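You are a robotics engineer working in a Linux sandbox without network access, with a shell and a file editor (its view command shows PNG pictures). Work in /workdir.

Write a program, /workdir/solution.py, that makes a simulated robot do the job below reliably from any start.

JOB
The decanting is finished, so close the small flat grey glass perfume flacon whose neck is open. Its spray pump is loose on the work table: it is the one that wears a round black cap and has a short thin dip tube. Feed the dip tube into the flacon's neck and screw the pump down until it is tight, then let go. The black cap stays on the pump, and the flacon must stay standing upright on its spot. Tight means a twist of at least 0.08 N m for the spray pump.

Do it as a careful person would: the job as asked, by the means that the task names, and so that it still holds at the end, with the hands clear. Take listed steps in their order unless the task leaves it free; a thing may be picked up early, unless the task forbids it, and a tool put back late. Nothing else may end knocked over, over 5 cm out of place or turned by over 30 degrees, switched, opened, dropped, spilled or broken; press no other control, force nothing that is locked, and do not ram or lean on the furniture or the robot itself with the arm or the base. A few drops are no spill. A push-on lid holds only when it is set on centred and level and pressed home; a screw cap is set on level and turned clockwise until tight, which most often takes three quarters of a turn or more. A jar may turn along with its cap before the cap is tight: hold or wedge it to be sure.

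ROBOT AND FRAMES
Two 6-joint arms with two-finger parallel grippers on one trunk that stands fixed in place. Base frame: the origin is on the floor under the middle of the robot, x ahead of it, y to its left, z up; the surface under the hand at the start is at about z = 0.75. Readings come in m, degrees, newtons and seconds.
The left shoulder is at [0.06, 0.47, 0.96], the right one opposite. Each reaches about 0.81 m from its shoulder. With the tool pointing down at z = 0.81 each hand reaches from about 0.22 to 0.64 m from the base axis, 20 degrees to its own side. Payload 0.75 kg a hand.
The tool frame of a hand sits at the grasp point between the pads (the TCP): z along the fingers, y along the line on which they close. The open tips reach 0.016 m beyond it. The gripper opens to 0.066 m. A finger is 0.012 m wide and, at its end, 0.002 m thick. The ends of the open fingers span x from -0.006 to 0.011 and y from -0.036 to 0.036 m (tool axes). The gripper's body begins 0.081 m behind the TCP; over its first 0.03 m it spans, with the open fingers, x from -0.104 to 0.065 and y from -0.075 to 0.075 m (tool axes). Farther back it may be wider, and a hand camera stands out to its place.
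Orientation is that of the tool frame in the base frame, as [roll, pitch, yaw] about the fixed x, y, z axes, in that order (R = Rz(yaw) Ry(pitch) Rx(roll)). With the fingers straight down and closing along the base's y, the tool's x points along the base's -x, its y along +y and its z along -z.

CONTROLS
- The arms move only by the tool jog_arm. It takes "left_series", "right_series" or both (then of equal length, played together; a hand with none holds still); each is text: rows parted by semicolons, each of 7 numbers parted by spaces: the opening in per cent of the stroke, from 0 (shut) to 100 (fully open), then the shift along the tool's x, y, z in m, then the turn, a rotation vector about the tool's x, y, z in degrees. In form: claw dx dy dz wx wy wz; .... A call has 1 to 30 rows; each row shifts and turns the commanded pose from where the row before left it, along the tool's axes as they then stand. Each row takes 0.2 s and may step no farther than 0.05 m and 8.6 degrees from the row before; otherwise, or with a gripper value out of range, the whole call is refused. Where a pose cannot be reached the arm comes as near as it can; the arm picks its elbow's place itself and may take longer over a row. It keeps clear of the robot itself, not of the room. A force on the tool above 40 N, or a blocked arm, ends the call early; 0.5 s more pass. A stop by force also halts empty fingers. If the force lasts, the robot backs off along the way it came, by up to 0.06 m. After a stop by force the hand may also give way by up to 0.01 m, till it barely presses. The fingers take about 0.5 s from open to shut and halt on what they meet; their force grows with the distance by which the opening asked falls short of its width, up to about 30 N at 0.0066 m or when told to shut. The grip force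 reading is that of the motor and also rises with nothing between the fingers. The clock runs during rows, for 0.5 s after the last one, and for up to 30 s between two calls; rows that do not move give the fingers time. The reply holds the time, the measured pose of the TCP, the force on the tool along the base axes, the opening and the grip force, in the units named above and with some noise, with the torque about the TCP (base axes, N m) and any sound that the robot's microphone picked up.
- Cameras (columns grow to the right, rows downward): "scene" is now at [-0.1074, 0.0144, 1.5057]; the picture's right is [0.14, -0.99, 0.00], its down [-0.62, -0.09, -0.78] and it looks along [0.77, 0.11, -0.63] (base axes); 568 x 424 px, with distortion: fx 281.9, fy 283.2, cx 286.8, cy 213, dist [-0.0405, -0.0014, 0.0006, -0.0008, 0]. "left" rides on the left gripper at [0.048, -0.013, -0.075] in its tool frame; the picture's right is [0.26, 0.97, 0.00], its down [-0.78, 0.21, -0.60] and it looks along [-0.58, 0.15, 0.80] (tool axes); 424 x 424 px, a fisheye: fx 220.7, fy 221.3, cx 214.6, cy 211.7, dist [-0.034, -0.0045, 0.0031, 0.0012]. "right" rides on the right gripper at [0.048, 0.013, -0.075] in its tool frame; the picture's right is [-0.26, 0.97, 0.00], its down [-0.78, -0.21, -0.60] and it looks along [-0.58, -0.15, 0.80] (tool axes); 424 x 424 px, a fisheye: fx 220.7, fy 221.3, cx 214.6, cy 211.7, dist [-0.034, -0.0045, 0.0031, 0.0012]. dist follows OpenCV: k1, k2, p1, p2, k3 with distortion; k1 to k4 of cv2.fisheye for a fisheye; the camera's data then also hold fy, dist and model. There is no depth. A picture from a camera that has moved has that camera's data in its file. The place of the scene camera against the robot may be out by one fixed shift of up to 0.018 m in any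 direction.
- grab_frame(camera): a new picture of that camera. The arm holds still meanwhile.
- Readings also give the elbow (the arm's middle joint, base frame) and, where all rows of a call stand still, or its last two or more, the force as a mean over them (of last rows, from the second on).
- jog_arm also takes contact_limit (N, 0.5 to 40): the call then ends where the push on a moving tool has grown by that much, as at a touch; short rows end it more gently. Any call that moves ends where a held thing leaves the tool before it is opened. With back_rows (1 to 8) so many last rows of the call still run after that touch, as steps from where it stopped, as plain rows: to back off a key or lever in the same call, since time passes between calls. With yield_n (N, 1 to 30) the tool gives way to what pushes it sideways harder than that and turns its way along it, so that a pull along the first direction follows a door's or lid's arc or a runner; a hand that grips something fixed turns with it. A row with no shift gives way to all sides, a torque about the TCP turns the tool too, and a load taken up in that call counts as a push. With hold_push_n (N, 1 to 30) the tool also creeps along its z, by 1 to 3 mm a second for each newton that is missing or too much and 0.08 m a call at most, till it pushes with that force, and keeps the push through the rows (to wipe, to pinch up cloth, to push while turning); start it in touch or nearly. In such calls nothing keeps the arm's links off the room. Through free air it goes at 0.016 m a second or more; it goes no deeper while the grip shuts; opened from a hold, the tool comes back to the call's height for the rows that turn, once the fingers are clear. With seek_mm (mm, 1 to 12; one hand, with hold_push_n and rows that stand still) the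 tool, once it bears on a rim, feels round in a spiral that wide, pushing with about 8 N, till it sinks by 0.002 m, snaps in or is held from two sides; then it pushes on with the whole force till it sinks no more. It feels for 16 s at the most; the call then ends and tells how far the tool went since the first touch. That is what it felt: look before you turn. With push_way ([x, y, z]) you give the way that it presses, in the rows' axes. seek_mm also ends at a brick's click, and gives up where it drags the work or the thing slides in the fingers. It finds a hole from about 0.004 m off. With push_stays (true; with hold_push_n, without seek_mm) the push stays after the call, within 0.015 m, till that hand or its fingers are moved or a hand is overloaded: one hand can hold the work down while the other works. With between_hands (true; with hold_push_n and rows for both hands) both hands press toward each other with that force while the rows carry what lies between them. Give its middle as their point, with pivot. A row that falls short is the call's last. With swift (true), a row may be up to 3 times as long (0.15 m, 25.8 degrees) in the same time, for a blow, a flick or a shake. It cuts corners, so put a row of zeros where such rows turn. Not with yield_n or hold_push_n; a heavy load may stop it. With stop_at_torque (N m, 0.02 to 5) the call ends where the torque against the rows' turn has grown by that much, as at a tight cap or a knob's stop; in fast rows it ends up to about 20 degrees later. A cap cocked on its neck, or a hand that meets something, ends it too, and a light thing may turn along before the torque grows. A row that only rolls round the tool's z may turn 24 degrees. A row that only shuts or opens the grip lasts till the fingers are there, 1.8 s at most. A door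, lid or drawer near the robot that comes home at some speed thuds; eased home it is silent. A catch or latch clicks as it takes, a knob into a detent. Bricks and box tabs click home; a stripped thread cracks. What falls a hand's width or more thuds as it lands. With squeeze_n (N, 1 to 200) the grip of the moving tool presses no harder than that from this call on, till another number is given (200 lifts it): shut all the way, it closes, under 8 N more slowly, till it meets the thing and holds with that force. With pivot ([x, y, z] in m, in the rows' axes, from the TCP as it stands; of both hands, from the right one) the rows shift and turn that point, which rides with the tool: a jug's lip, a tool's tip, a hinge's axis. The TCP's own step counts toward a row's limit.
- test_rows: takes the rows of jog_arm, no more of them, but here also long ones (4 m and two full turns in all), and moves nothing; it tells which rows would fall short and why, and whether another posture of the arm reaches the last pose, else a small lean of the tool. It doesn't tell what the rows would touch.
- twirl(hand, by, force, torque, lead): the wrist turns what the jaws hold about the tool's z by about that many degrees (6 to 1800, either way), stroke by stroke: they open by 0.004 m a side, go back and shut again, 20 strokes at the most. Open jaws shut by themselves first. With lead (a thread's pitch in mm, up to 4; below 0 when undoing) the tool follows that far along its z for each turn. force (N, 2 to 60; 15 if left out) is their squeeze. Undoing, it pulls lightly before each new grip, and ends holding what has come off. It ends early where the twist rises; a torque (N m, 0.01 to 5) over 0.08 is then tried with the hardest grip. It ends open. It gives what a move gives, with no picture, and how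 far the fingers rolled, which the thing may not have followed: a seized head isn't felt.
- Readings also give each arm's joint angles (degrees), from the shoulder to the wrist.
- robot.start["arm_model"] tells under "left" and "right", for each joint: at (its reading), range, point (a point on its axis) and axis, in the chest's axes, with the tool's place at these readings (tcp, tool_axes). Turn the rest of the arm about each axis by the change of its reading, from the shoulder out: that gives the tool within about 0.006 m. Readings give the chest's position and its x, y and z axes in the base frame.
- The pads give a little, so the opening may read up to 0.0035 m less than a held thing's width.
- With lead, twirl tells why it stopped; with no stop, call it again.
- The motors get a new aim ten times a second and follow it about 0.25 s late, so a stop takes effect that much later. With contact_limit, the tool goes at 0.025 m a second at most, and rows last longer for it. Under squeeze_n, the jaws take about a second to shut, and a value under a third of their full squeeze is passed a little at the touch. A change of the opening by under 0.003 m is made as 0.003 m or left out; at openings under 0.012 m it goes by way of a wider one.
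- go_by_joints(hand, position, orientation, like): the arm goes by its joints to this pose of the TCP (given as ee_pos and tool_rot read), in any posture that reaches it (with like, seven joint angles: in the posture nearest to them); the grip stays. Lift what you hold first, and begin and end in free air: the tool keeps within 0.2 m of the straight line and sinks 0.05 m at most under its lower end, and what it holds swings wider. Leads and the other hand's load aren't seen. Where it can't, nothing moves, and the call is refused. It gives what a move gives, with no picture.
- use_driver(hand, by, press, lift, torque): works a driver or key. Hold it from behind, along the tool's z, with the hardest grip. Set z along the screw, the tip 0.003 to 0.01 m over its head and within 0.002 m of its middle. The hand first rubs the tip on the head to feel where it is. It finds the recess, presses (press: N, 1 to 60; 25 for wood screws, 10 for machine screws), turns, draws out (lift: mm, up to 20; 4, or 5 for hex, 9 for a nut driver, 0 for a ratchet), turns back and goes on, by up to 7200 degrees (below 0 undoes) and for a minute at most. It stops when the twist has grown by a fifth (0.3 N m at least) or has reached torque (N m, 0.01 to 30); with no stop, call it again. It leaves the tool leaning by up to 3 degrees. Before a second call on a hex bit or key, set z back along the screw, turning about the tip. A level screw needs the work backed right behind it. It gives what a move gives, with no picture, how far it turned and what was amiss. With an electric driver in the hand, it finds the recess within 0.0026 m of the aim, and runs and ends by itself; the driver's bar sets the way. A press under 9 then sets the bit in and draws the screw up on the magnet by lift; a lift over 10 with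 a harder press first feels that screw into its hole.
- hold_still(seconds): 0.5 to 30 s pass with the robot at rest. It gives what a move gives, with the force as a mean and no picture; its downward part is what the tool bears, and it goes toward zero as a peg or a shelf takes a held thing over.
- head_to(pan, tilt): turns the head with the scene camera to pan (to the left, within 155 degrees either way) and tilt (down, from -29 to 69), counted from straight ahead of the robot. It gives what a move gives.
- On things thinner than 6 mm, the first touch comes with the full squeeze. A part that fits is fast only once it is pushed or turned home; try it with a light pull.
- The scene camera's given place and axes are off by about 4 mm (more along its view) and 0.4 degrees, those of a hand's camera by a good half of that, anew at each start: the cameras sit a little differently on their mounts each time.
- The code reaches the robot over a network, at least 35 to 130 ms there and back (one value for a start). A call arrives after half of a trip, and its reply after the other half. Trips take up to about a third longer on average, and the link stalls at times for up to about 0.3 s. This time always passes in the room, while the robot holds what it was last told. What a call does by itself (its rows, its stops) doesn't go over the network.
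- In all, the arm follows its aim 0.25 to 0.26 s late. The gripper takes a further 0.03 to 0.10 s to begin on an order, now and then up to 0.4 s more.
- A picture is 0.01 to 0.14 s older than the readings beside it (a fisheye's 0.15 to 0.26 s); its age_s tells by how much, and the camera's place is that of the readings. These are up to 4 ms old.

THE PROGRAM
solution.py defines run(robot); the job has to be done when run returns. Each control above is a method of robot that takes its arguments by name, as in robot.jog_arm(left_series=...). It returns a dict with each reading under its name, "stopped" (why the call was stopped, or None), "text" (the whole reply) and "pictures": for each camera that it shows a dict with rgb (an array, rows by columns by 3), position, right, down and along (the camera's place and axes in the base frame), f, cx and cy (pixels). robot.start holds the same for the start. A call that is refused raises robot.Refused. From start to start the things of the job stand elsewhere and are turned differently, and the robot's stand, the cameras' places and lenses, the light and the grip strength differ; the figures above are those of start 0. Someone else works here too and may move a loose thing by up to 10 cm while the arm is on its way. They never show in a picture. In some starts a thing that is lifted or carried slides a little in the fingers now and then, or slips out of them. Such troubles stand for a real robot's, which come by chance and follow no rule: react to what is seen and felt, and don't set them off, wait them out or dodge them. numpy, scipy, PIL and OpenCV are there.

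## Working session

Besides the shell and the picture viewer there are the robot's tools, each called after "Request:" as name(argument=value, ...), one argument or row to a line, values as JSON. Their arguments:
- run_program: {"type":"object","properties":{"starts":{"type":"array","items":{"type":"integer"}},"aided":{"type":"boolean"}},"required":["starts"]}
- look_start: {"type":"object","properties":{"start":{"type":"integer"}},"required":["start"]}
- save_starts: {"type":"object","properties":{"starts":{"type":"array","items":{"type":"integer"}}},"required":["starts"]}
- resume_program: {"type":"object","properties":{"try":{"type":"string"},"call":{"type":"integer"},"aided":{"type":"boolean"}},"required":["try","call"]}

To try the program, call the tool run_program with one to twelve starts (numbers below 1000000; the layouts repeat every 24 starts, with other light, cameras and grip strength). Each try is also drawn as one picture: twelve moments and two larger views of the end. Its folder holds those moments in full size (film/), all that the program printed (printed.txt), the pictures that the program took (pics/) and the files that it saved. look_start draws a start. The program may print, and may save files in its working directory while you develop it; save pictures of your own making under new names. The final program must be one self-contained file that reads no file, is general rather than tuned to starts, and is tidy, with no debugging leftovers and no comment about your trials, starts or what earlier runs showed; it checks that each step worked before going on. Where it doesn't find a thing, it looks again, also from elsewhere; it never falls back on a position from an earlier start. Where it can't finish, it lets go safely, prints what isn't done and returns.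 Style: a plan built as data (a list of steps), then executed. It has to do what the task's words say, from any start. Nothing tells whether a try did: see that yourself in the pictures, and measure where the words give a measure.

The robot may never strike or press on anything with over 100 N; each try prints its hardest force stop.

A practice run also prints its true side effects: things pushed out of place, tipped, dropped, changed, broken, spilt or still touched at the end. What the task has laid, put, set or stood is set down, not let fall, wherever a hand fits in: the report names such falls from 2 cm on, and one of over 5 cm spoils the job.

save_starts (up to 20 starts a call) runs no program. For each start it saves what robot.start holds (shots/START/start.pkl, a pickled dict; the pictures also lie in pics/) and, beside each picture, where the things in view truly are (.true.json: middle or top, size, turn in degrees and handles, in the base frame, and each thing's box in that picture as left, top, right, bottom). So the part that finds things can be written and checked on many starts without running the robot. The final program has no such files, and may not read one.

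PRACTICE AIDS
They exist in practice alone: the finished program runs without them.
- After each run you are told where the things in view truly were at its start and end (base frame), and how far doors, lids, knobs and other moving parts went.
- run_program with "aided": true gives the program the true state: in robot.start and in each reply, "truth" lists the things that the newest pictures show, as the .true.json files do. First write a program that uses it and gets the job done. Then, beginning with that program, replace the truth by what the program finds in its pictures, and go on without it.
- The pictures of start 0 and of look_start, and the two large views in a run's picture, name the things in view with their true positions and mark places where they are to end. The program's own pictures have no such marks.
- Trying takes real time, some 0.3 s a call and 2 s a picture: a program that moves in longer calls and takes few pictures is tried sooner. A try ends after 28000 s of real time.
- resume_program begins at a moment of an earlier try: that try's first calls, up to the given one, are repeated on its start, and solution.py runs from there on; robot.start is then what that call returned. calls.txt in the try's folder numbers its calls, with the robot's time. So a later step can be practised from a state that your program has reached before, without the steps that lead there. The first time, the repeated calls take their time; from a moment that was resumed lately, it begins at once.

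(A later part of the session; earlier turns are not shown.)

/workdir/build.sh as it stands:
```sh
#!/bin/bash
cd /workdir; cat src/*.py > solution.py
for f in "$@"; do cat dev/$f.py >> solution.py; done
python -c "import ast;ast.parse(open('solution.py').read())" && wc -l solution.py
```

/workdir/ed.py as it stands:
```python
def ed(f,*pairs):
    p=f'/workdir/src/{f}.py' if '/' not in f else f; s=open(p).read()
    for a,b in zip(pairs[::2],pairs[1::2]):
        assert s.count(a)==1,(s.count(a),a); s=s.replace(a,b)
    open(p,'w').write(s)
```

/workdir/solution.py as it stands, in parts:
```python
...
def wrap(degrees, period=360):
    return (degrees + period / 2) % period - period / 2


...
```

Request:
run_program(
  starts=[1,4,5,7,11,13,16,19,20,22],
  aided=true,
)

```text
start 1: the program ran to its end; ended at 534 s after 372 calls; force stops 0; side effects: none; picture: runs/083_start1/film.png
truly, at the start (base frame, m): small perfume flacon middle [0.37, -0.11, 0.776], turned -68.0 degrees; toner cap middle [0.601, -0.264, 0.918], turned 178.0 degrees; round flacon cap middle [0.474, 0.02, 0.76], turned -114.0 degrees; test tube middle [0.596, 0.067, 0.832], turned 90.0 degrees; test tube middle [0.598, 0.092, 0.832], turned 90.0 degrees; toner bottle middle [0.601, -0.264, 0.835], turned 178.0 degrees; test tube middle [0.6, 0.117, 0.832], turned 90.0 degrees; test tube middle [0.602, 0.142, 0.832], turned 90.0 degrees; test tube middle [0.603, 0.167, 0.832], turned 90.0 degrees; flacon cap middle [0.579, -0.179, 0.764], turned 93.0 degrees; sample cap middle [0.633, -0.239, 0.815], turned 90.0 degrees; flacon cap middle [0.583, -0.071, 0.764], turned 84.0 degrees; sample cap middle [0.642, -0.261, 0.814], turned 90.0 degrees; test tube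 rack middle [0.613, 0.104, 0.786], turned 86.0 degrees; white-capped sample tube middle [0.633, -0.239, 0.781], turned 90.0 degrees; dropper cap middle [0.647, 0.0, 0.806], turned 125.0 degrees
truly, at the end (base frame, m): small perfume flacon middle [0.373, -0.107, 0.776], turned -68.0 degrees; large storage basket middle [0.476, 0.482, 0.83], turned 89.0 degrees; lettered box lid middle [0.472, -0.504, 0.778], turned 91.0 degrees; round flacon cap middle [0.373, -0.107, 0.809], turned 15.0 degrees; toner cap middle [0.601, -0.264, 0.918], turned 178.0 degrees; flat gift box middle [0.472, -0.504, 0.77], turned 91.0 degrees; toner bottle middle [0.601, -0.264, 0.835], turned 178.0 degrees; slim glass vial middle [0.631, 0.365, 0.819], turned 88.0 degrees; slim glass vial middle [0.63, 0.346, 0.819], turned 88.0 degrees; test tube middle [0.603, 0.167, 0.832], turned 90.0 degrees; sample cap middle [0.633, -0.239, 0.815], turned 90.0 degrees; sample cap middle [0.642, -0.261, 0.814], turned 90.0 degrees; flacon cap middle [0.579, -0.179, 0.764], turned 93.0 degrees; test tube middle [0.602, 0.142, 0.832], turned 90.0 degrees; white-capped sample tube middle [0.633, -0.239, 0.781], turned 90.0 degrees
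truly, parts that move: silver button slides from 0 (shut) to 3 (open) mm: -0 at the start, -0 to -0 on the way, -0 at the end
done: the pump is tight on the flacon

start 4: the program ran to its end; ended at 650 s after 453 calls; force stops 0; side effects: none; picture: runs/083_start4/film.png
truly, at the start (base frame, m): small perfume flacon middle [0.444, 0.059, 0.776], turned 131.0 degrees; large storage basket middle [0.526, 0.532, 0.83], turned 89.0 degrees; spray pump middle [0.501, 0.08, 0.76], turned -114.0 degrees; round flacon cap middle [0.524, 0.07, 0.76], turned -114.0 degrees; sample cap middle [0.5, 0.57, 0.818], turned 90.0 degrees; white wiping cloth middle [0.525, 0.47, 0.754], its own corners [[0.588, 0.413, 0.754], [0.571, 0.542, 0.754], [0.462, 0.527, 0.754], [0.48, 0.398, 0.755]], 100% lying open; test tube middle [0.653, 0.217, 0.832], turned 90.0 degrees; test tube middle [0.652, 0.192, 0.832], turned 90.0 degrees; toner cap middle [0.651, -0.214, 0.918], turned 178.0 degrees; slim glass vial middle [0.68, 0.396, 0.819], turned 88.0 degrees; slim glass vial middle [0.681, 0.414, 0.819], turned 88.0 degrees; sample cap middle [0.565, 0.575, 0.818], turned 90.0 degrees; test tube middle [0.65, 0.167, 0.832], turned 90.0 degrees; slim glass vial middle [0.683, 0.433, 0.819], turned 88.0 degrees; yellow-capped sample tube middle [0.5, 0.57, 0.785], turned 90.0 degrees; sample cap middle [0.54, 0.6, 0.818], turned 90.0 degrees
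truly, at the end (base frame, m): small perfume flacon middle [0.45, 0.056, 0.776], turned 134.0 degrees; lettered box lid middle [0.522, -0.454, 0.778], turned 91.0 degrees; large storage basket middle [0.526, 0.532, 0.83], turned 89.0 degrees; flat gift box middle [0.522, -0.454, 0.77], turned 91.0 degrees; white wiping cloth middle [0.525, 0.47, 0.754], its own corners [[0.588, 0.413, 0.754], [0.571, 0.542, 0.754], [0.462, 0.527, 0.754], [0.48, 0.398, 0.755]], 100% lying open; sample cap middle [0.565, 0.575, 0.818], turned 90.0 degrees; round flacon cap middle [0.45, 0.056, 0.809], turned -51.0 degrees; toner cap middle [0.651, -0.214, 0.918], turned 178.0 degrees; test tube middle [0.653, 0.217, 0.832], turned 90.0 degrees; toner bottle middle [0.651, -0.214, 0.835], turned 178.0 degrees
done: the pump is tight on the flacon

start 5: the program ran to its end; ended at 471 s after 339 calls; force stops 0; side effects: none; picture: runs/083_start5/film.png
truly, at the start (base frame, m): small perfume flacon middle [0.419, -0.123, 0.776], turned -173.0 degrees; round flacon cap middle [0.524, -0.03, 0.76], turned -114.0 degrees; toner cap middle [0.651, -0.314, 0.918], turned 178.0 degrees; test tube middle [0.648, 0.042, 0.832], turned 90.0 degrees; test tube middle [0.65, 0.067, 0.832], turned 90.0 degrees; test tube middle [0.646, 0.017, 0.832], turned 90.0 degrees; test tube middle [0.652, 0.092, 0.832], turned 90.0 degrees; test tube middle [0.653, 0.117, 0.832], turned 90.0 degrees; test tube rack middle [0.663, 0.054, 0.786], turned 86.0 degrees; toner bottle middle [0.651, -0.314, 0.835], turned 178.0 degrees; flacon cap middle [0.629, -0.229, 0.764], turned 93.0 degrees; dropper cap middle [0.697, -0.05, 0.806], turned 125.0 degrees; sample cap middle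 [0.683, -0.289, 0.815], turned 90.0 degrees; flacon cap middle [0.633, -0.121, 0.764], turned 84.0 degrees; dropper cap middle [0.716, -0.015, 0.804], turned 120.0 degrees; white wiping cloth middle [0.525, 0.37, 0.754], its own corners [[0.588, 0.314, 0.754], [0.57, 0.442, 0.754], [0.461, 0.427, 0.754], [0.479, 0.298, 0.755]], 100% lying open
truly, at the end (base frame, m): small perfume flacon middle [0.42, -0.12, 0.776], turned -171.0 degrees; large storage basket middle [0.526, 0.432, 0.83], turned 89.0 degrees; round flacon cap middle [0.42, -0.12, 0.809], turned 10.0 degrees; sample cap middle [0.565, 0.475, 0.818], turned 90.0 degrees; toner cap middle [0.651, -0.314, 0.918], turned 178.0 degrees; lettered box lid middle [0.522, -0.554, 0.778], turned 91.0 degrees; flat gift box middle [0.522, -0.554, 0.77], turned 91.0 degrees; toner bottle middle [0.651, -0.314, 0.835], turned 178.0 degrees
truly, parts that move: silver button slides from 0 (shut) to 3 (open) mm: -0 at the start, -0 to -0 on the way, -0 at the end
done: the pump is tight on the flacon

start 7: the program ran to its end; ended at 465 s after 311 calls; force stops 0; side effects: none; picture: runs/083_start7/film.png
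truly, at the start (base frame, m): small perfume flacon middle [0.559, -0.114, 0.776], turned -80.0 degrees; round flacon cap middle [0.524, 0.02, 0.76], turned -114.0 degrees; test tube middle [0.652, 0.142, 0.832], turned 90.0 degrees; test tube middle [0.653, 0.167, 0.832], turned 90.0 degrees; test tube middle [0.65, 0.117, 0.832], turned 90.0 degrees; test tube middle [0.648, 0.092, 0.832], turned 90.0 degrees; toner cap middle [0.651, -0.264, 0.918], turned 178.0 degrees; test tube middle [0.646, 0.067, 0.832], turned 90.0 degrees; test tube rack middle [0.663, 0.104, 0.786], turned 86.0 degrees; toner bottle middle [0.651, -0.264, 0.835], turned 178.0 degrees; flacon cap middle [0.629, -0.179, 0.764], turned 93.0 degrees; large storage basket middle [0.526, 0.482, 0.83], turned 89.0 degrees; dropper cap middle [0.696, -0.001, 0.806], turned 125.0 degrees; slim glass vial middle [0.68, 0.346, 0.819], turned 88.0 degrees; sample cap middle [0.683, -0.239, 0.815], turned 90.0 degrees; dropper cap middle [0.716, 0.034, 0.804], turned 120.0 degrees
truly, at the end (base frame, m): small perfume flacon middle [0.564, -0.112, 0.776], turned -75.0 degrees; large storage basket middle [0.526, 0.482, 0.83], turned 89.0 degrees; lettered box lid middle [0.522, -0.504, 0.778], turned 91.0 degrees; flat gift box middle [0.522, -0.504, 0.77], turned 91.0 degrees; toner cap middle [0.651, -0.264, 0.918], turned 178.0 degrees; toner bottle middle [0.651, -0.264, 0.835], turned 178.0 degrees; round flacon cap middle [0.564, -0.112, 0.809], turned -31.0 degrees
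truly, parts that move: silver button slides from 0 (shut) to 3 (open) mm: -0 at the start, -0 to -0 on the way, -0 at the end
done: the pump is tight on the flacon

start 11: the program ran to its end; ended at 373 s after 252 calls; force stops 0; side effects: none; picture: runs/083_start11/film.png
truly, at the start (base frame, m): small perfume flacon middle [0.309, -0.068, 0.776], turned -147.0 degrees; toner cap middle [0.601, -0.314, 0.918], turned 178.0 degrees; round flacon cap middle [0.474, -0.03, 0.76], turned -114.0 degrees; flacon cap middle [0.579, -0.229, 0.764], turned 93.0 degrees; flacon cap middle [0.583, -0.121, 0.764], turned 84.0 degrees; toner bottle middle [0.601, -0.314, 0.835], turned 178.0 degrees; sample cap middle [0.633, -0.289, 0.815], turned 90.0 degrees; test tube middle [0.596, 0.017, 0.832], turned 90.0 degrees; dropper cap middle [0.647, -0.05, 0.806], turned 125.0 degrees; green perfume flacon middle [0.631, -0.226, 0.764], turned 93.0 degrees; test tube middle [0.598, 0.042, 0.832], turned 90.0 degrees; white-capped sample tube middle [0.633, -0.289, 0.781], turned 90.0 degrees; black perfume flacon middle [0.636, -0.127, 0.764], turned 84.0 degrees; wide sample cap middle [0.658, -0.31, 0.813], turned 90.0 degrees; dropper bottle middle [0.647, -0.05, 0.785], turned 125.0 degrees; test tube middle [0.6, 0.067, 0.832], turned 90.0 degrees
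truly, at the end (base frame, m): small perfume flacon middle [0.31, -0.07, 0.776], turned -153.0 degrees; large storage basket middle [0.476, 0.432, 0.83], turned 89.0 degrees; sample cap middle [0.515, 0.475, 0.818], turned 90.0 degrees; toner cap middle [0.601, -0.314, 0.918], turned 178.0 degrees; lettered box lid middle [0.472, -0.554, 0.778], turned 91.0 degrees; round flacon cap middle [0.31, -0.07, 0.809], turned 121.0 degrees; toner bottle middle [0.601, -0.314, 0.835], turned 178.0 degrees; flat gift box middle [0.472, -0.554, 0.77], turned 91.0 degrees; sample cap middle [0.633, -0.289, 0.815], turned 90.0 degrees; slim glass vial middle [0.631, 0.315, 0.819], turned 88.0 degrees; slim glass vial middle [0.63, 0.296, 0.819], turned 88.0 degrees; flacon cap middle [0.579, -0.229, 0.764], turned 93.0 degrees; sample cap middle [0.642, -0.311, 0.814], turned 90.0 degrees; wide sample cap middle [0.658, -0.31, 0.813], turned 90.0 degrees; white-capped sample tube middle [0.633, -0.289, 0.781], turned 90.0 degrees; yellow-capped sample tube middle [0.642, -0.311, 0.781], turned 90.0 degrees
done: the pump is tight on the flacon

start 13: the program ran to its end; ended at 380 s after 252 calls; force stops 0; side effects: none; picture: runs/083_start13/film.png
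truly, at the start (base frame, m): small perfume flacon middle [0.46, -0.119, 0.776], turned 79.0 degrees; toner cap middle [0.601, -0.264, 0.918], turned 178.0 degrees; test tube middle [0.602, 0.142, 0.832], turned 90.0 degrees; test tube middle [0.6, 0.117, 0.832], turned 90.0 degrees; test tube middle [0.603, 0.167, 0.832], turned 90.0 degrees; test tube middle [0.598, 0.092, 0.832], turned 90.0 degrees; spray pump middle [0.451, 0.03, 0.76], turned -114.0 degrees; test tube middle [0.596, 0.067, 0.832], turned 90.0 degrees; round flacon cap middle [0.474, 0.02, 0.76], turned -114.0 degrees; toner bottle middle [0.601, -0.264, 0.835], turned 178.0 degrees; flacon cap middle [0.579, -0.179, 0.764], turned 93.0 degrees; test tube rack middle [0.613, 0.104, 0.786], turned 86.0 degrees; sample cap middle [0.633, -0.239, 0.815], turned 90.0 degrees; flacon cap middle [0.583, -0.071, 0.764], turned 84.0 degrees; white-capped sample tube middle [0.633, -0.239, 0.781], turned 90.0 degrees; green perfume flacon middle [0.631, -0.176, 0.764], turned 93.0 degrees
truly, at the end (base frame, m): small perfume flacon middle [0.461, -0.116, 0.776], turned 78.0 degrees; large storage basket middle [0.476, 0.482, 0.83], turned 89.0 degrees; lettered box lid middle [0.472, -0.504, 0.778], turned 91.0 degrees; toner cap middle [0.601, -0.264, 0.918], turned 178.0 degrees; flat gift box middle [0.472, -0.504, 0.77], turned 91.0 degrees; round flacon cap middle [0.461, -0.116, 0.809], turned -153.0 degrees; toner bottle middle [0.601, -0.264, 0.835], turned 178.0 degrees; slim glass vial middle [0.631, 0.364, 0.819], turned 88.0 degrees; slim glass vial middle [0.63, 0.346, 0.819], turned 88.0 degrees; sample cap middle [0.633, -0.239, 0.815], turned 90.0 degrees; test tube middle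 [0.603, 0.167, 0.832], turned 90.0 degrees; sample cap middle [0.642, -0.261, 0.814], turned 90.0 degrees; flacon cap middle [0.579, -0.179, 0.764], turned 93.0 degrees; test tube middle [0.602, 0.142, 0.832], turned 90.0 degrees; white-capped sample tube middle [0.633, -0.239, 0.781], turned 90.0 degrees; yellow-capped sample tube middle [0.642, -0.261, 0.781], turned 90.0 degrees
truly, parts that move: silver button slides from 0 (shut) to 3 (open) mm: -0 at the start, -0 to -0 on the way, -0 at the end
done: the pump is tight on the flacon

start 16: the program ran to its end; ended at 467 s after 336 calls; force stops 0; side effects: none; picture: runs/083_start16/film.png
truly, at the start (base frame, m): small perfume flacon middle [0.48, -0.025, 0.776], turned -42.0 degrees; toner cap middle [0.601, -0.214, 0.918], turned 178.0 degrees; test tube middle [0.603, 0.217, 0.832], turned 90.0 degrees; test tube middle [0.602, 0.192, 0.832], turned 90.0 degrees; test tube middle [0.6, 0.167, 0.832], turned 90.0 degrees; test tube middle [0.598, 0.142, 0.832], turned 90.0 degrees; spray pump middle [0.451, 0.08, 0.76], turned -114.0 degrees; round flacon cap middle [0.474, 0.07, 0.76], turned -114.0 degrees; test tube middle [0.596, 0.117, 0.832], turned 90.0 degrees; toner bottle middle [0.601, -0.214, 0.835], turned 178.0 degrees; flacon cap middle [0.579, -0.129, 0.764], turned 93.0 degrees; flacon cap middle [0.583, -0.021, 0.764], turned 84.0 degrees; wide sample cap middle [0.627, 0.14, 0.82], turned 90.0 degrees; sample cap middle [0.633, -0.189, 0.815], turned 90.0 degrees; test tube rack middle [0.613, 0.154, 0.786], turned 86.0 degrees; slim glass vial middle [0.63, 0.396, 0.819], turned 88.0 degrees
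truly, at the end (base frame, m): small perfume flacon middle [0.476, -0.018, 0.776], turned -43.0 degrees; lettered box lid middle [0.472, -0.454, 0.778], turned 91.0 degrees; large storage basket middle [0.476, 0.532, 0.83], turned 89.0 degrees; flat gift box middle [0.472, -0.454, 0.77], turned 91.0 degrees; toner cap middle [0.601, -0.214, 0.918], turned 178.0 degrees; toner bottle middle [0.601, -0.214, 0.835], turned 178.0 degrees; test tube middle [0.603, 0.217, 0.832], turned 90.0 degrees; slim glass vial middle [0.63, 0.396, 0.819], turned 88.0 degrees; slim glass vial middle [0.631, 0.414, 0.819], turned 88.0 degrees; test tube middle [0.602, 0.192, 0.832], turned 90.0 degrees; test tube middle [0.6, 0.167, 0.832], turned 90.0 degrees; test tube middle [0.598, 0.142, 0.832], turned 90.0 degrees; test tube middle [0.596, 0.117, 0.832], turned 90.0 degrees
truly, parts that move: silver button slides from 0 (shut) to 3 (open) mm: -0 at the start, -0 to -0 on the way, -0 at the end
done: the pump is tight on the flacon

start 19: the program ran to its end; ended at 403 s after 287 calls; force stops 0; side effects: none; picture: runs/083_start19/film.png
truly, at the start (base frame, m): small perfume flacon middle [0.409, -0.114, 0.776], turned 80.0 degrees; round flacon cap middle [0.474, 0.02, 0.76], turned -114.0 degrees; toner cap middle [0.601, -0.264, 0.918], turned 178.0 degrees; test tube middle [0.598, 0.092, 0.832], turned 90.0 degrees; test tube middle [0.6, 0.117, 0.832], turned 90.0 degrees; test tube middle [0.596, 0.067, 0.832], turned 90.0 degrees; test tube middle [0.602, 0.142, 0.832], turned 90.0 degrees; test tube middle [0.603, 0.167, 0.832], turned 90.0 degrees; test tube rack middle [0.613, 0.104, 0.786], turned 86.0 degrees; toner bottle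 middle [0.601, -0.264, 0.835], turned 178.0 degrees; flacon cap middle [0.579, -0.179, 0.764], turned 93.0 degrees; dropper cap middle [0.646, -0.001, 0.806], turned 125.0 degrees; flacon cap middle [0.583, -0.071, 0.764], turned 84.0 degrees; sample cap middle [0.633, -0.239, 0.815], turned 90.0 degrees; dropper cap middle [0.666, 0.034, 0.804], turned 120.0 degrees; dropper bottle middle [0.646, -0.001, 0.785], turned 125.0 degrees
truly, at the end (base frame, m): small perfume flacon middle [0.416, -0.112, 0.776], turned -106.0 degrees; large storage basket middle [0.476, 0.482, 0.83], turned 89.0 degrees; lettered box lid middle [0.472, -0.504, 0.778], turned 91.0 degrees; toner cap middle [0.601, -0.264, 0.918], turned 178.0 degrees; flat gift box middle [0.472, -0.504, 0.77], turned 91.0 degrees; round flacon cap middle [0.416, -0.112, 0.809], turned -2.0 degrees; toner bottle middle [0.601, -0.264, 0.835], turned 178.0 degrees; slim glass vial middle [0.63, 0.346, 0.819], turned 88.0 degrees; slim glass vial middle [0.631, 0.364, 0.819], turned 88.0 degrees; test tube middle [0.603, 0.167, 0.832], turned 90.0 degrees; sample cap middle [0.633, -0.239, 0.815], turned 90.0 degrees; sample cap middle [0.642, -0.261, 0.814], turned 90.0 degrees; test tube middle [0.602, 0.142, 0.832], turned 90.0 degrees; flacon cap middle [0.579, -0.179, 0.764], turned 93.0 degrees; test tube middle [0.6, 0.117, 0.832], turned 90.0 degrees; white-capped sample tube middle [0.633, -0.239, 0.781], turned 90.0 degrees
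done: the pump is tight on the flacon

start 20: the program ran to its end; ended at 383 s after 269 calls; force stops 0; side effects: none; picture: runs/083_start20/film.png
truly, at the start (base frame, m): small perfume flacon middle [0.494, -0.136, 0.776], turned -18.0 degrees; toner cap middle [0.601, -0.314, 0.918], turned 178.0 degrees; round flacon cap middle [0.474, -0.03, 0.76], turned -114.0 degrees; test tube middle [0.598, 0.042, 0.832], turned 90.0 degrees; test tube middle [0.596, 0.017, 0.832], turned 90.0 degrees; test tube middle [0.6, 0.067, 0.832], turned 90.0 degrees; test tube middle [0.602, 0.092, 0.832], turned 90.0 degrees; toner bottle middle [0.601, -0.314, 0.835], turned 178.0 degrees; test tube middle [0.603, 0.117, 0.832], turned 90.0 degrees; flacon cap middle [0.579, -0.229, 0.764], turned 93.0 degrees; flacon cap middle [0.583, -0.121, 0.764], turned 84.0 degrees; sample cap middle [0.633, -0.289, 0.815], turned 90.0 degrees; dropper cap middle [0.647, -0.05, 0.806], turned 125.0 degrees; sample cap middle [0.642, -0.311, 0.814], turned 90.0 degrees; test tube rack middle [0.613, 0.054, 0.786], turned 86.0 degrees; white-capped sample tube middle [0.633, -0.289, 0.781], turned 90.0 degrees
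truly, at the end (base frame, m): small perfume flacon middle [0.498, -0.133, 0.776], turned -18.0 degrees; large storage basket middle [0.476, 0.432, 0.83], turned 89.0 degrees; toner cap middle [0.601, -0.314, 0.918], turned 178.0 degrees; lettered box lid middle [0.472, -0.554, 0.778], turned 91.0 degrees; flat gift box middle [0.472, -0.554, 0.77], turned 91.0 degrees; toner bottle middle [0.601, -0.314, 0.835], turned 178.0 degrees; round flacon cap middle [0.498, -0.133, 0.809], turned -112.0 degrees; slim glass vial middle [0.631, 0.315, 0.819], turned 88.0 degrees; sample cap middle [0.633, -0.289, 0.815], turned 90.0 degrees; slim glass vial middle [0.63, 0.296, 0.819], turned 88.0 degrees; sample cap middle [0.642, -0.311, 0.814], turned 90.0 degrees; flacon cap middle [0.579, -0.229, 0.764], turned 93.0 degrees; wide sample cap middle [0.658, -0.31, 0.813], turned 90.0 degrees; white-capped sample tube middle [0.633, -0.289, 0.781], turned 90.0 degrees; yellow-capped sample tube middle [0.642, -0.311, 0.781], turned 90.0 degrees
truly, parts that move: silver button slides from 0 (shut) to 3 (open) mm: -0 at the start, -0 to -0 on the way, -0 at the end
done: the pump is tight on the flacon

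start 22: the program ran to its end; ended at 487 s after 357 calls; force stops 0; side effects: none; picture: runs/083_start22/film.png
truly, at the start (base frame, m): small perfume flacon middle [0.34, 0.069, 0.776], turned 49.0 degrees; round flacon cap middle [0.474, 0.02, 0.76], turned -114.0 degrees; toner cap middle [0.601, -0.264, 0.918], turned 178.0 degrees; test tube middle [0.603, 0.167, 0.832], turned 90.0 degrees; flacon cap middle [0.583, -0.071, 0.764], turned 84.0 degrees; test tube middle [0.602, 0.142, 0.832], turned 90.0 degrees; flacon cap middle [0.579, -0.179, 0.764], turned 93.0 degrees; test tube middle [0.6, 0.117, 0.832], turned 90.0 degrees; test tube middle [0.596, 0.067, 0.832], turned 90.0 degrees; test tube middle [0.598, 0.092, 0.832], turned 90.0 degrees; toner bottle middle [0.601, -0.264, 0.835], turned 178.0 degrees; dropper cap middle [0.647, 0.0, 0.806], turned 125.0 degrees; sample cap middle [0.633, -0.239, 0.815], turned 90.0 degrees; large storage basket middle [0.476, 0.482, 0.83], turned 89.0 degrees; white wiping cloth middle [0.475, 0.42, 0.754], its own corners [[0.538, 0.364, 0.754], [0.52, 0.492, 0.754], [0.411, 0.477, 0.754], [0.429, 0.348, 0.755]], 100% lying open; black perfume flacon middle [0.636, -0.077, 0.764], turned 84.0 degrees
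truly, at the end (base frame, m): small perfume flacon middle [0.339, 0.069, 0.776], turned 51.0 degrees; large storage basket middle [0.476, 0.482, 0.83], turned 89.0 degrees; white wiping cloth middle [0.475, 0.42, 0.754], its own corners [[0.538, 0.364, 0.754], [0.52, 0.492, 0.754], [0.411, 0.477, 0.754], [0.429, 0.348, 0.755]], 100% lying open; lettered box lid middle [0.472, -0.504, 0.778], turned 91.0 degrees; sample cap middle [0.515, 0.525, 0.818], turned 90.0 degrees; toner cap middle [0.601, -0.264, 0.918], turned 178.0 degrees; flat gift box middle [0.472, -0.504, 0.77], turned 91.0 degrees; round flacon cap middle [0.339, 0.069, 0.809], turned 0.0 degrees; toner bottle middle [0.601, -0.264, 0.835], turned 178.0 degrees; slim glass vial middle [0.63, 0.346, 0.819], turned 88.0 degrees; slim glass vial middle [0.631, 0.365, 0.819], turned 88.0 degrees; slim glass vial middle [0.633, 0.383, 0.819], turned 88.0 degrees; test tube middle [0.603, 0.167, 0.832], turned 90.0 degrees; test tube middle [0.602, 0.142, 0.832], turned 90.0 degrees; square sample cap middle [0.632, 0.165, 0.838], turned 98.0 degrees; flacon cap middle [0.579, -0.179, 0.764], turned 93.0 degrees
done: the pump is tight on the flacon
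```

```bash
cd /workdir && for s in 1 4 5 7 11 13 16 19 20 22; do echo "=== $s"; awk '/DROPPED/{f=1} f' runs/083_start$s/debug.txt | grep -E "DROPPED|setback|stance|twist|slide the" | cut -c1-110 | awk '/twist/{t=t" "$3; next} {print} END{print "followed:" t}'; awk '/DROPPED/{f=1} f' runs/083_start$s/debug.txt | grep -m1 -E "^\s+\[[0-9]+ t" | cut -c1-120; done
```

```text
=== 1
DROPPED 0
setback: forced release
followed: -1 -2 2 6 12 3 -23
  [110 t=162] left C[342 -50 760] y-29 t90 F[ 370 -110  776] y-68 t0 P[355 -28 760] y-29 t90
=== 4
DROPPED 0
setback: forced release
      stance 0.55 cap [-2.6 -4.5 12.3] TRUE [ -9. -23. -42.] err [ -9.5 -33.7 -42.6]
setback: the pump is not to be seen in the neck
slide the pump clear of the flacon
setback: the neck or the tube is out of sight
followed: 6 2 6 28 42 22 -109
  [98 t=132] left C[435  36 760] y-140 t90 F[444  59 776] y131 t0 P[451  17 760] y-140 t90
=== 5
DROPPED 0
setback: forced release
followed: 2 4 4 2 25 15 -50
  [102 t=146] right C[ 531 -134  760] y-177 t90 F[ 419 -123  776] y-173 t0 P[ 530 -109  760] y-177 t90
=== 7
DROPPED 1
setback: forced release
      stance 1.18 cap [ 2.6 -4.5 12.3] TRUE [ 4. -3. 12.] err [8.8 8.5 5.8]
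followed: -10 4 -1 1 1 11 6 7 20 25 11 -80
  [128 t=176] right C[ 563 -117  814] y-96 t18 F[ 559 -114  776] y-80 t0
=== 11
DROPPED 1
setback: forced release
      stance 1.31 cap [-0. -0.  9.] TRUE [0. 0. 9.] err [-7.3  0.3 -7.6]
followed: -1 1 3 0 15 5 -19
  [109 t=155] left C[309 -68 811] y146 t0 F[309 -68 776] y-147 t0 P[309 -68 786] y146 t0
=== 13
DROPPED 2
setback: forced release
      stance 1.34 cap [ 2.6 -4.5 12.3] TRUE [ 1. -4. 12.] err [-1.2  1.9 -5.5]
followed: -15 -0 -1 5 17 10 -16
  [129 t=174] right C[ 461 -123  814] y-125 t15 F[ 460 -119  776] y79 t0 P[ 459 -117  790] y-125 t15
=== 16
DROPPED 2
setback: forced release
      stance 1.09 cap [ 6.2  3.6 21.6] TRUE [ 2. -1. 22.] err [  1.8   0.2 -11.9]
      stance 1.20 cap [ 0.   7.1 21.6] TRUE [ 2. -1. 22.] err [ 4.5 -5.7  4.6]
      stance 1.32 cap [ 6.2 -3.6 21.6] TRUE [ 2. -1. 22.] err [2.2 1.8 1. ]
      stance 1.34 cap [ 4.5 -2.6 12.3] TRUE [ 2. -1. 22.] err [ 7.9 -1.4  5.1]
      stance 1.36 cap [-5.2  0.  12.3] TRUE [-5.  1. 12.] err [ 5.1 -2.6  6. ]
followed: -3 0 4 0 0 9 25 20 12 -70
  [144 t=170] right C[482 -26 824] y-114 t1 F[480 -25 776] y-42 t0 P[482 -26 799] y-114 t1
=== 19
DROPPED 2
setback: forced release
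      stance 1.32 cap [-0.  -5.2 12.3] TRUE [ 1. -4. 12.] err [  2.7   2.  -11.9]
followed: 163 5 2 1 12 8 151 23
  [131 t=163] right C[ 409 -115  814] y-133 t15 F[ 408 -111  776] y80 t0 P[ 408 -109  790] y-133 t15
=== 20
DROPPED 1
setback: forced release
      stance 1.18 cap [ 5.2 -0.  12.3] TRUE [ 3.  2. 12.] err [-10.3  27.    0.7]
followed: -4 0 -0 4 28 8 -43
  [117 t=164] right C[ 497 -134  814] y-114 t14 F[ 494 -136  776] y-18 t0
=== 22
DROPPED 0
setback: forced release
followed: 0 1 1 15 22 10 -52
  [109 t=153] right C[390 118 760] y27 t90 F[340  69 776] y49 t0 P[379 140 760] y27 t90
```

```bash
cd /workdir && awk '/bring the fingers/{f=1} f' runs/083_start19/debug.txt | grep -E "^\s+\[[0-9]+ t|^[a-z]|twist|TEXT|  closed|plan_stroke" | cut -c1-150 | head -70
```

```text
bring the fingers round the cap
    plan_stroke ('right', 150, array([ 0., -0., -1.]), array([ 0.5 , -0.87,  0.  ]))
  [138 t=181] right C[ 409 -115  814] y-133 t15 F[ 408 -111  776] y80 t0
      closed 1.16 moved [-0.  -0.   0.1] err [ 4.4 -0.9 -7.8] ax [-0.01 -0.14  0.99] yaw 1
  [141 t=184] right C[ 409 -115  814] y-133 t15 F[ 408 -111  776] y80 t0
      closed 1.14 moved [-0.1  0.1  0.4] err [ 2.1 -0.3 -0.5] ax [-0.04 -0.11  0.99] yaw -4
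  [144 t=187] right C[ 409 -115  814] y-133 t15 F[ 408 -111  776] y80 t0
      closed 1.25 moved [ 0.3 -0.4 -0.9] err [ 2.  -1.5 -2.3] ax [ 0.01 -0.14  0.99] yaw -2
  [146 t=190] right C[ 409 -115  814] y-133 t15 F[ 408 -111  776] y80 t0
      closed 0.97 moved [-0.  -0.   0.1] err [ 4.   0.9 -2.6] ax [ 0.01 -0.15  0.99] yaw -2
  [149 t=195] right C[ 409 -115  814] y-133 t15 F[ 408 -111  776] y80 t0
      closed 1.06 moved [-0.2  0.5 -0.5] err [ 0.5  4.8 -6.4] ax [-0.02 -0.03  1.  ] yaw -3
start the pump on its thread
  [163 t=216] right C[ 400 -118  811] y76 t0 F[ 400 -118  776] y96 t0
      closed 1.22 moved [-0.1  0.   0.3] err [ 1.   1.4 -6.6] ax [-0.03 -0.04  1.  ] yaw -2
  [166 t=220] right C[ 400 -118  811] y76 t0 F[ 400 -118  776] y96 t0
      closed 1.18 moved [ 0.  0. -0.] err [ 1.4  3.3 -5.9] ax [-0.05  0.    1.  ] yaw -1
  [168 t=224] right C[ 400 -118  811] y76 t0 F[ 400 -118  776] y96 t0
      closed 1.22 moved [-0.1  0.  -0.1] err [-0.3  4.7 -4.5] ax [-0.   -0.04  1.  ] yaw -2
    twist followed 163 spun 163 turned 0 (150, 9)
screw the pump down
  [185 t=252] right C[ 408 -112  810] y-74 t0 F[ 408 -112  776] y92 t0
      closed 1.20 moved [-0.4  1.4 -4.4] err [ 0.1  5.1 -6.8] ax [-0.03 -0.01  1.  ] yaw -3
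    twist followed 5 spun 168 turned 0 (150, 9)
  [200 t=277] right C[ 408 -111  809] y135 t0 F[ 408 -111  776] y91 t0
      closed 1.20 moved [-0.2  0.9 -3.3] err [ 1.   4.9 -7.3] ax [-0.03 -0.01  1.  ] yaw -4
    twist followed 2 spun 170 turned 145 (150, 9)
  [211 t=297] right C[ 408 -112  809] y-1 t0 F[ 408 -112  776] y90 t0
      closed 1.22 moved [-0.4  1.2 -3.9] err [ 0.7  4.4 -7.4] ax [-0.02 -0.01  1.  ] yaw -3
    twist followed 1 spun 170 turned 293 (np.float64(136.57278950061993), 9)
check that the pump is home
  [222 t=312] right C[ 409 -113  809] y-80 t0 F[ 409 -113  776] y77 t0
      closed 1.15 moved [ 0.1 -0.2  0.4] err [-0.3  5.6 -7.8] ax [-0.   -0.02  1.  ] yaw -2
    twist followed 12 spun -178 turned 429 (98, 17, Speed(step=14, pace=3.0))
tighten the pump
  [232 t=328] right C[ 408 -114  809] y173 t0 F[ 408 -114  776] y69 t0
      closed 1.15 moved [ 0.3 -0.5  0.6] err [ 0.6  4.5 -7. ] ax [-0.02 -0.01  1.  ] yaw -2
    twist followed 8 spun -170 turned 429 (117, 17, Speed(step=9, pace=3.0))
turn the flacon to face as it did
  [248 t=355] right C[ 421 -109  809] y21 t0 F[ 421 -109  776] y-83 t0
      closed 1.22 moved [-0.3  2.  -6.1] err [ 0.4  4.7 -7.6] ax [-0.02 -0.01  1.  ] yaw -0
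    twist followed 151 spun -20 turned 429 (np.float64(170.13664298905022), -3)
  [269 t=377] right C[ 419 -110  809] y0 t0 F[ 419 -110  776] y-104 t0
      closed 1.19 moved [-0.1  0.1 -0. ] err [ 0.2  5.5 -9.2] ax [-0. -0.  1.] yaw -2
    twist followed 23 spun 3 turned 429 (np.float64(19.541051980255673), -3)
let go
look at the closed flacon
  [286 t=397] right C[ 416 -112  809] y-2 t0 F[ 416 -112  776] y-106 t0
      closed 1.20 moved [-0.8  0.3 -1.5] err [  0.3   4.8 -11. ] ax [0.02 0.02 1.  ] yaw -2
done: the pump is tight on the flacon
```

```bash
cd /workdir && export OMP_NUM_THREADS=1 && cat > e83.py <<'EOF'
from ed import ed
ed('e_job', '''        followed = wrap(yaw - self.yaw - angle / 2, 180) + angle / 2
''', '''        likely = angle * (0.43 if push > 0 else 0.55)       # the flacon looks the same after half a turn
        followed = wrap(yaw - self.yaw - likely, 180) + likely
''')
ed('b_vision', '''LEANS = (15, 0.020), (14, 0.0295), (28, 0.030)      # a pump with its collar, or its housing, on the rim
''', '''# The lean and the rise of a pump whose collar or housing rests on the rim.
LEANS = (15, 0.020), (14, 0.0295), (28, 0.030)
''')
ed('b_vision', '''    """The cap, counted from the mouth, when the pump leans so and the cap's middle is this far from the neck's foot."""
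''', '''    """The cap, counted from the mouth, on a leaning pump; `rise` is the way from the neck's foot to its middle."""
''')
EOF
python e83.py && ./build.sh && awk 'length>120' solution.py; python -m pyflakes solution.py 2>&1 | head; grep -n -i -E "debug|truth|pickle|open\('|start [0-9]|trial" solution.py | head; cp solution.py solution_084.py; rm -rf src_084; cp -r src src_084
```

```text
1907 solution.py
python3.13: No module named pyflakes
```

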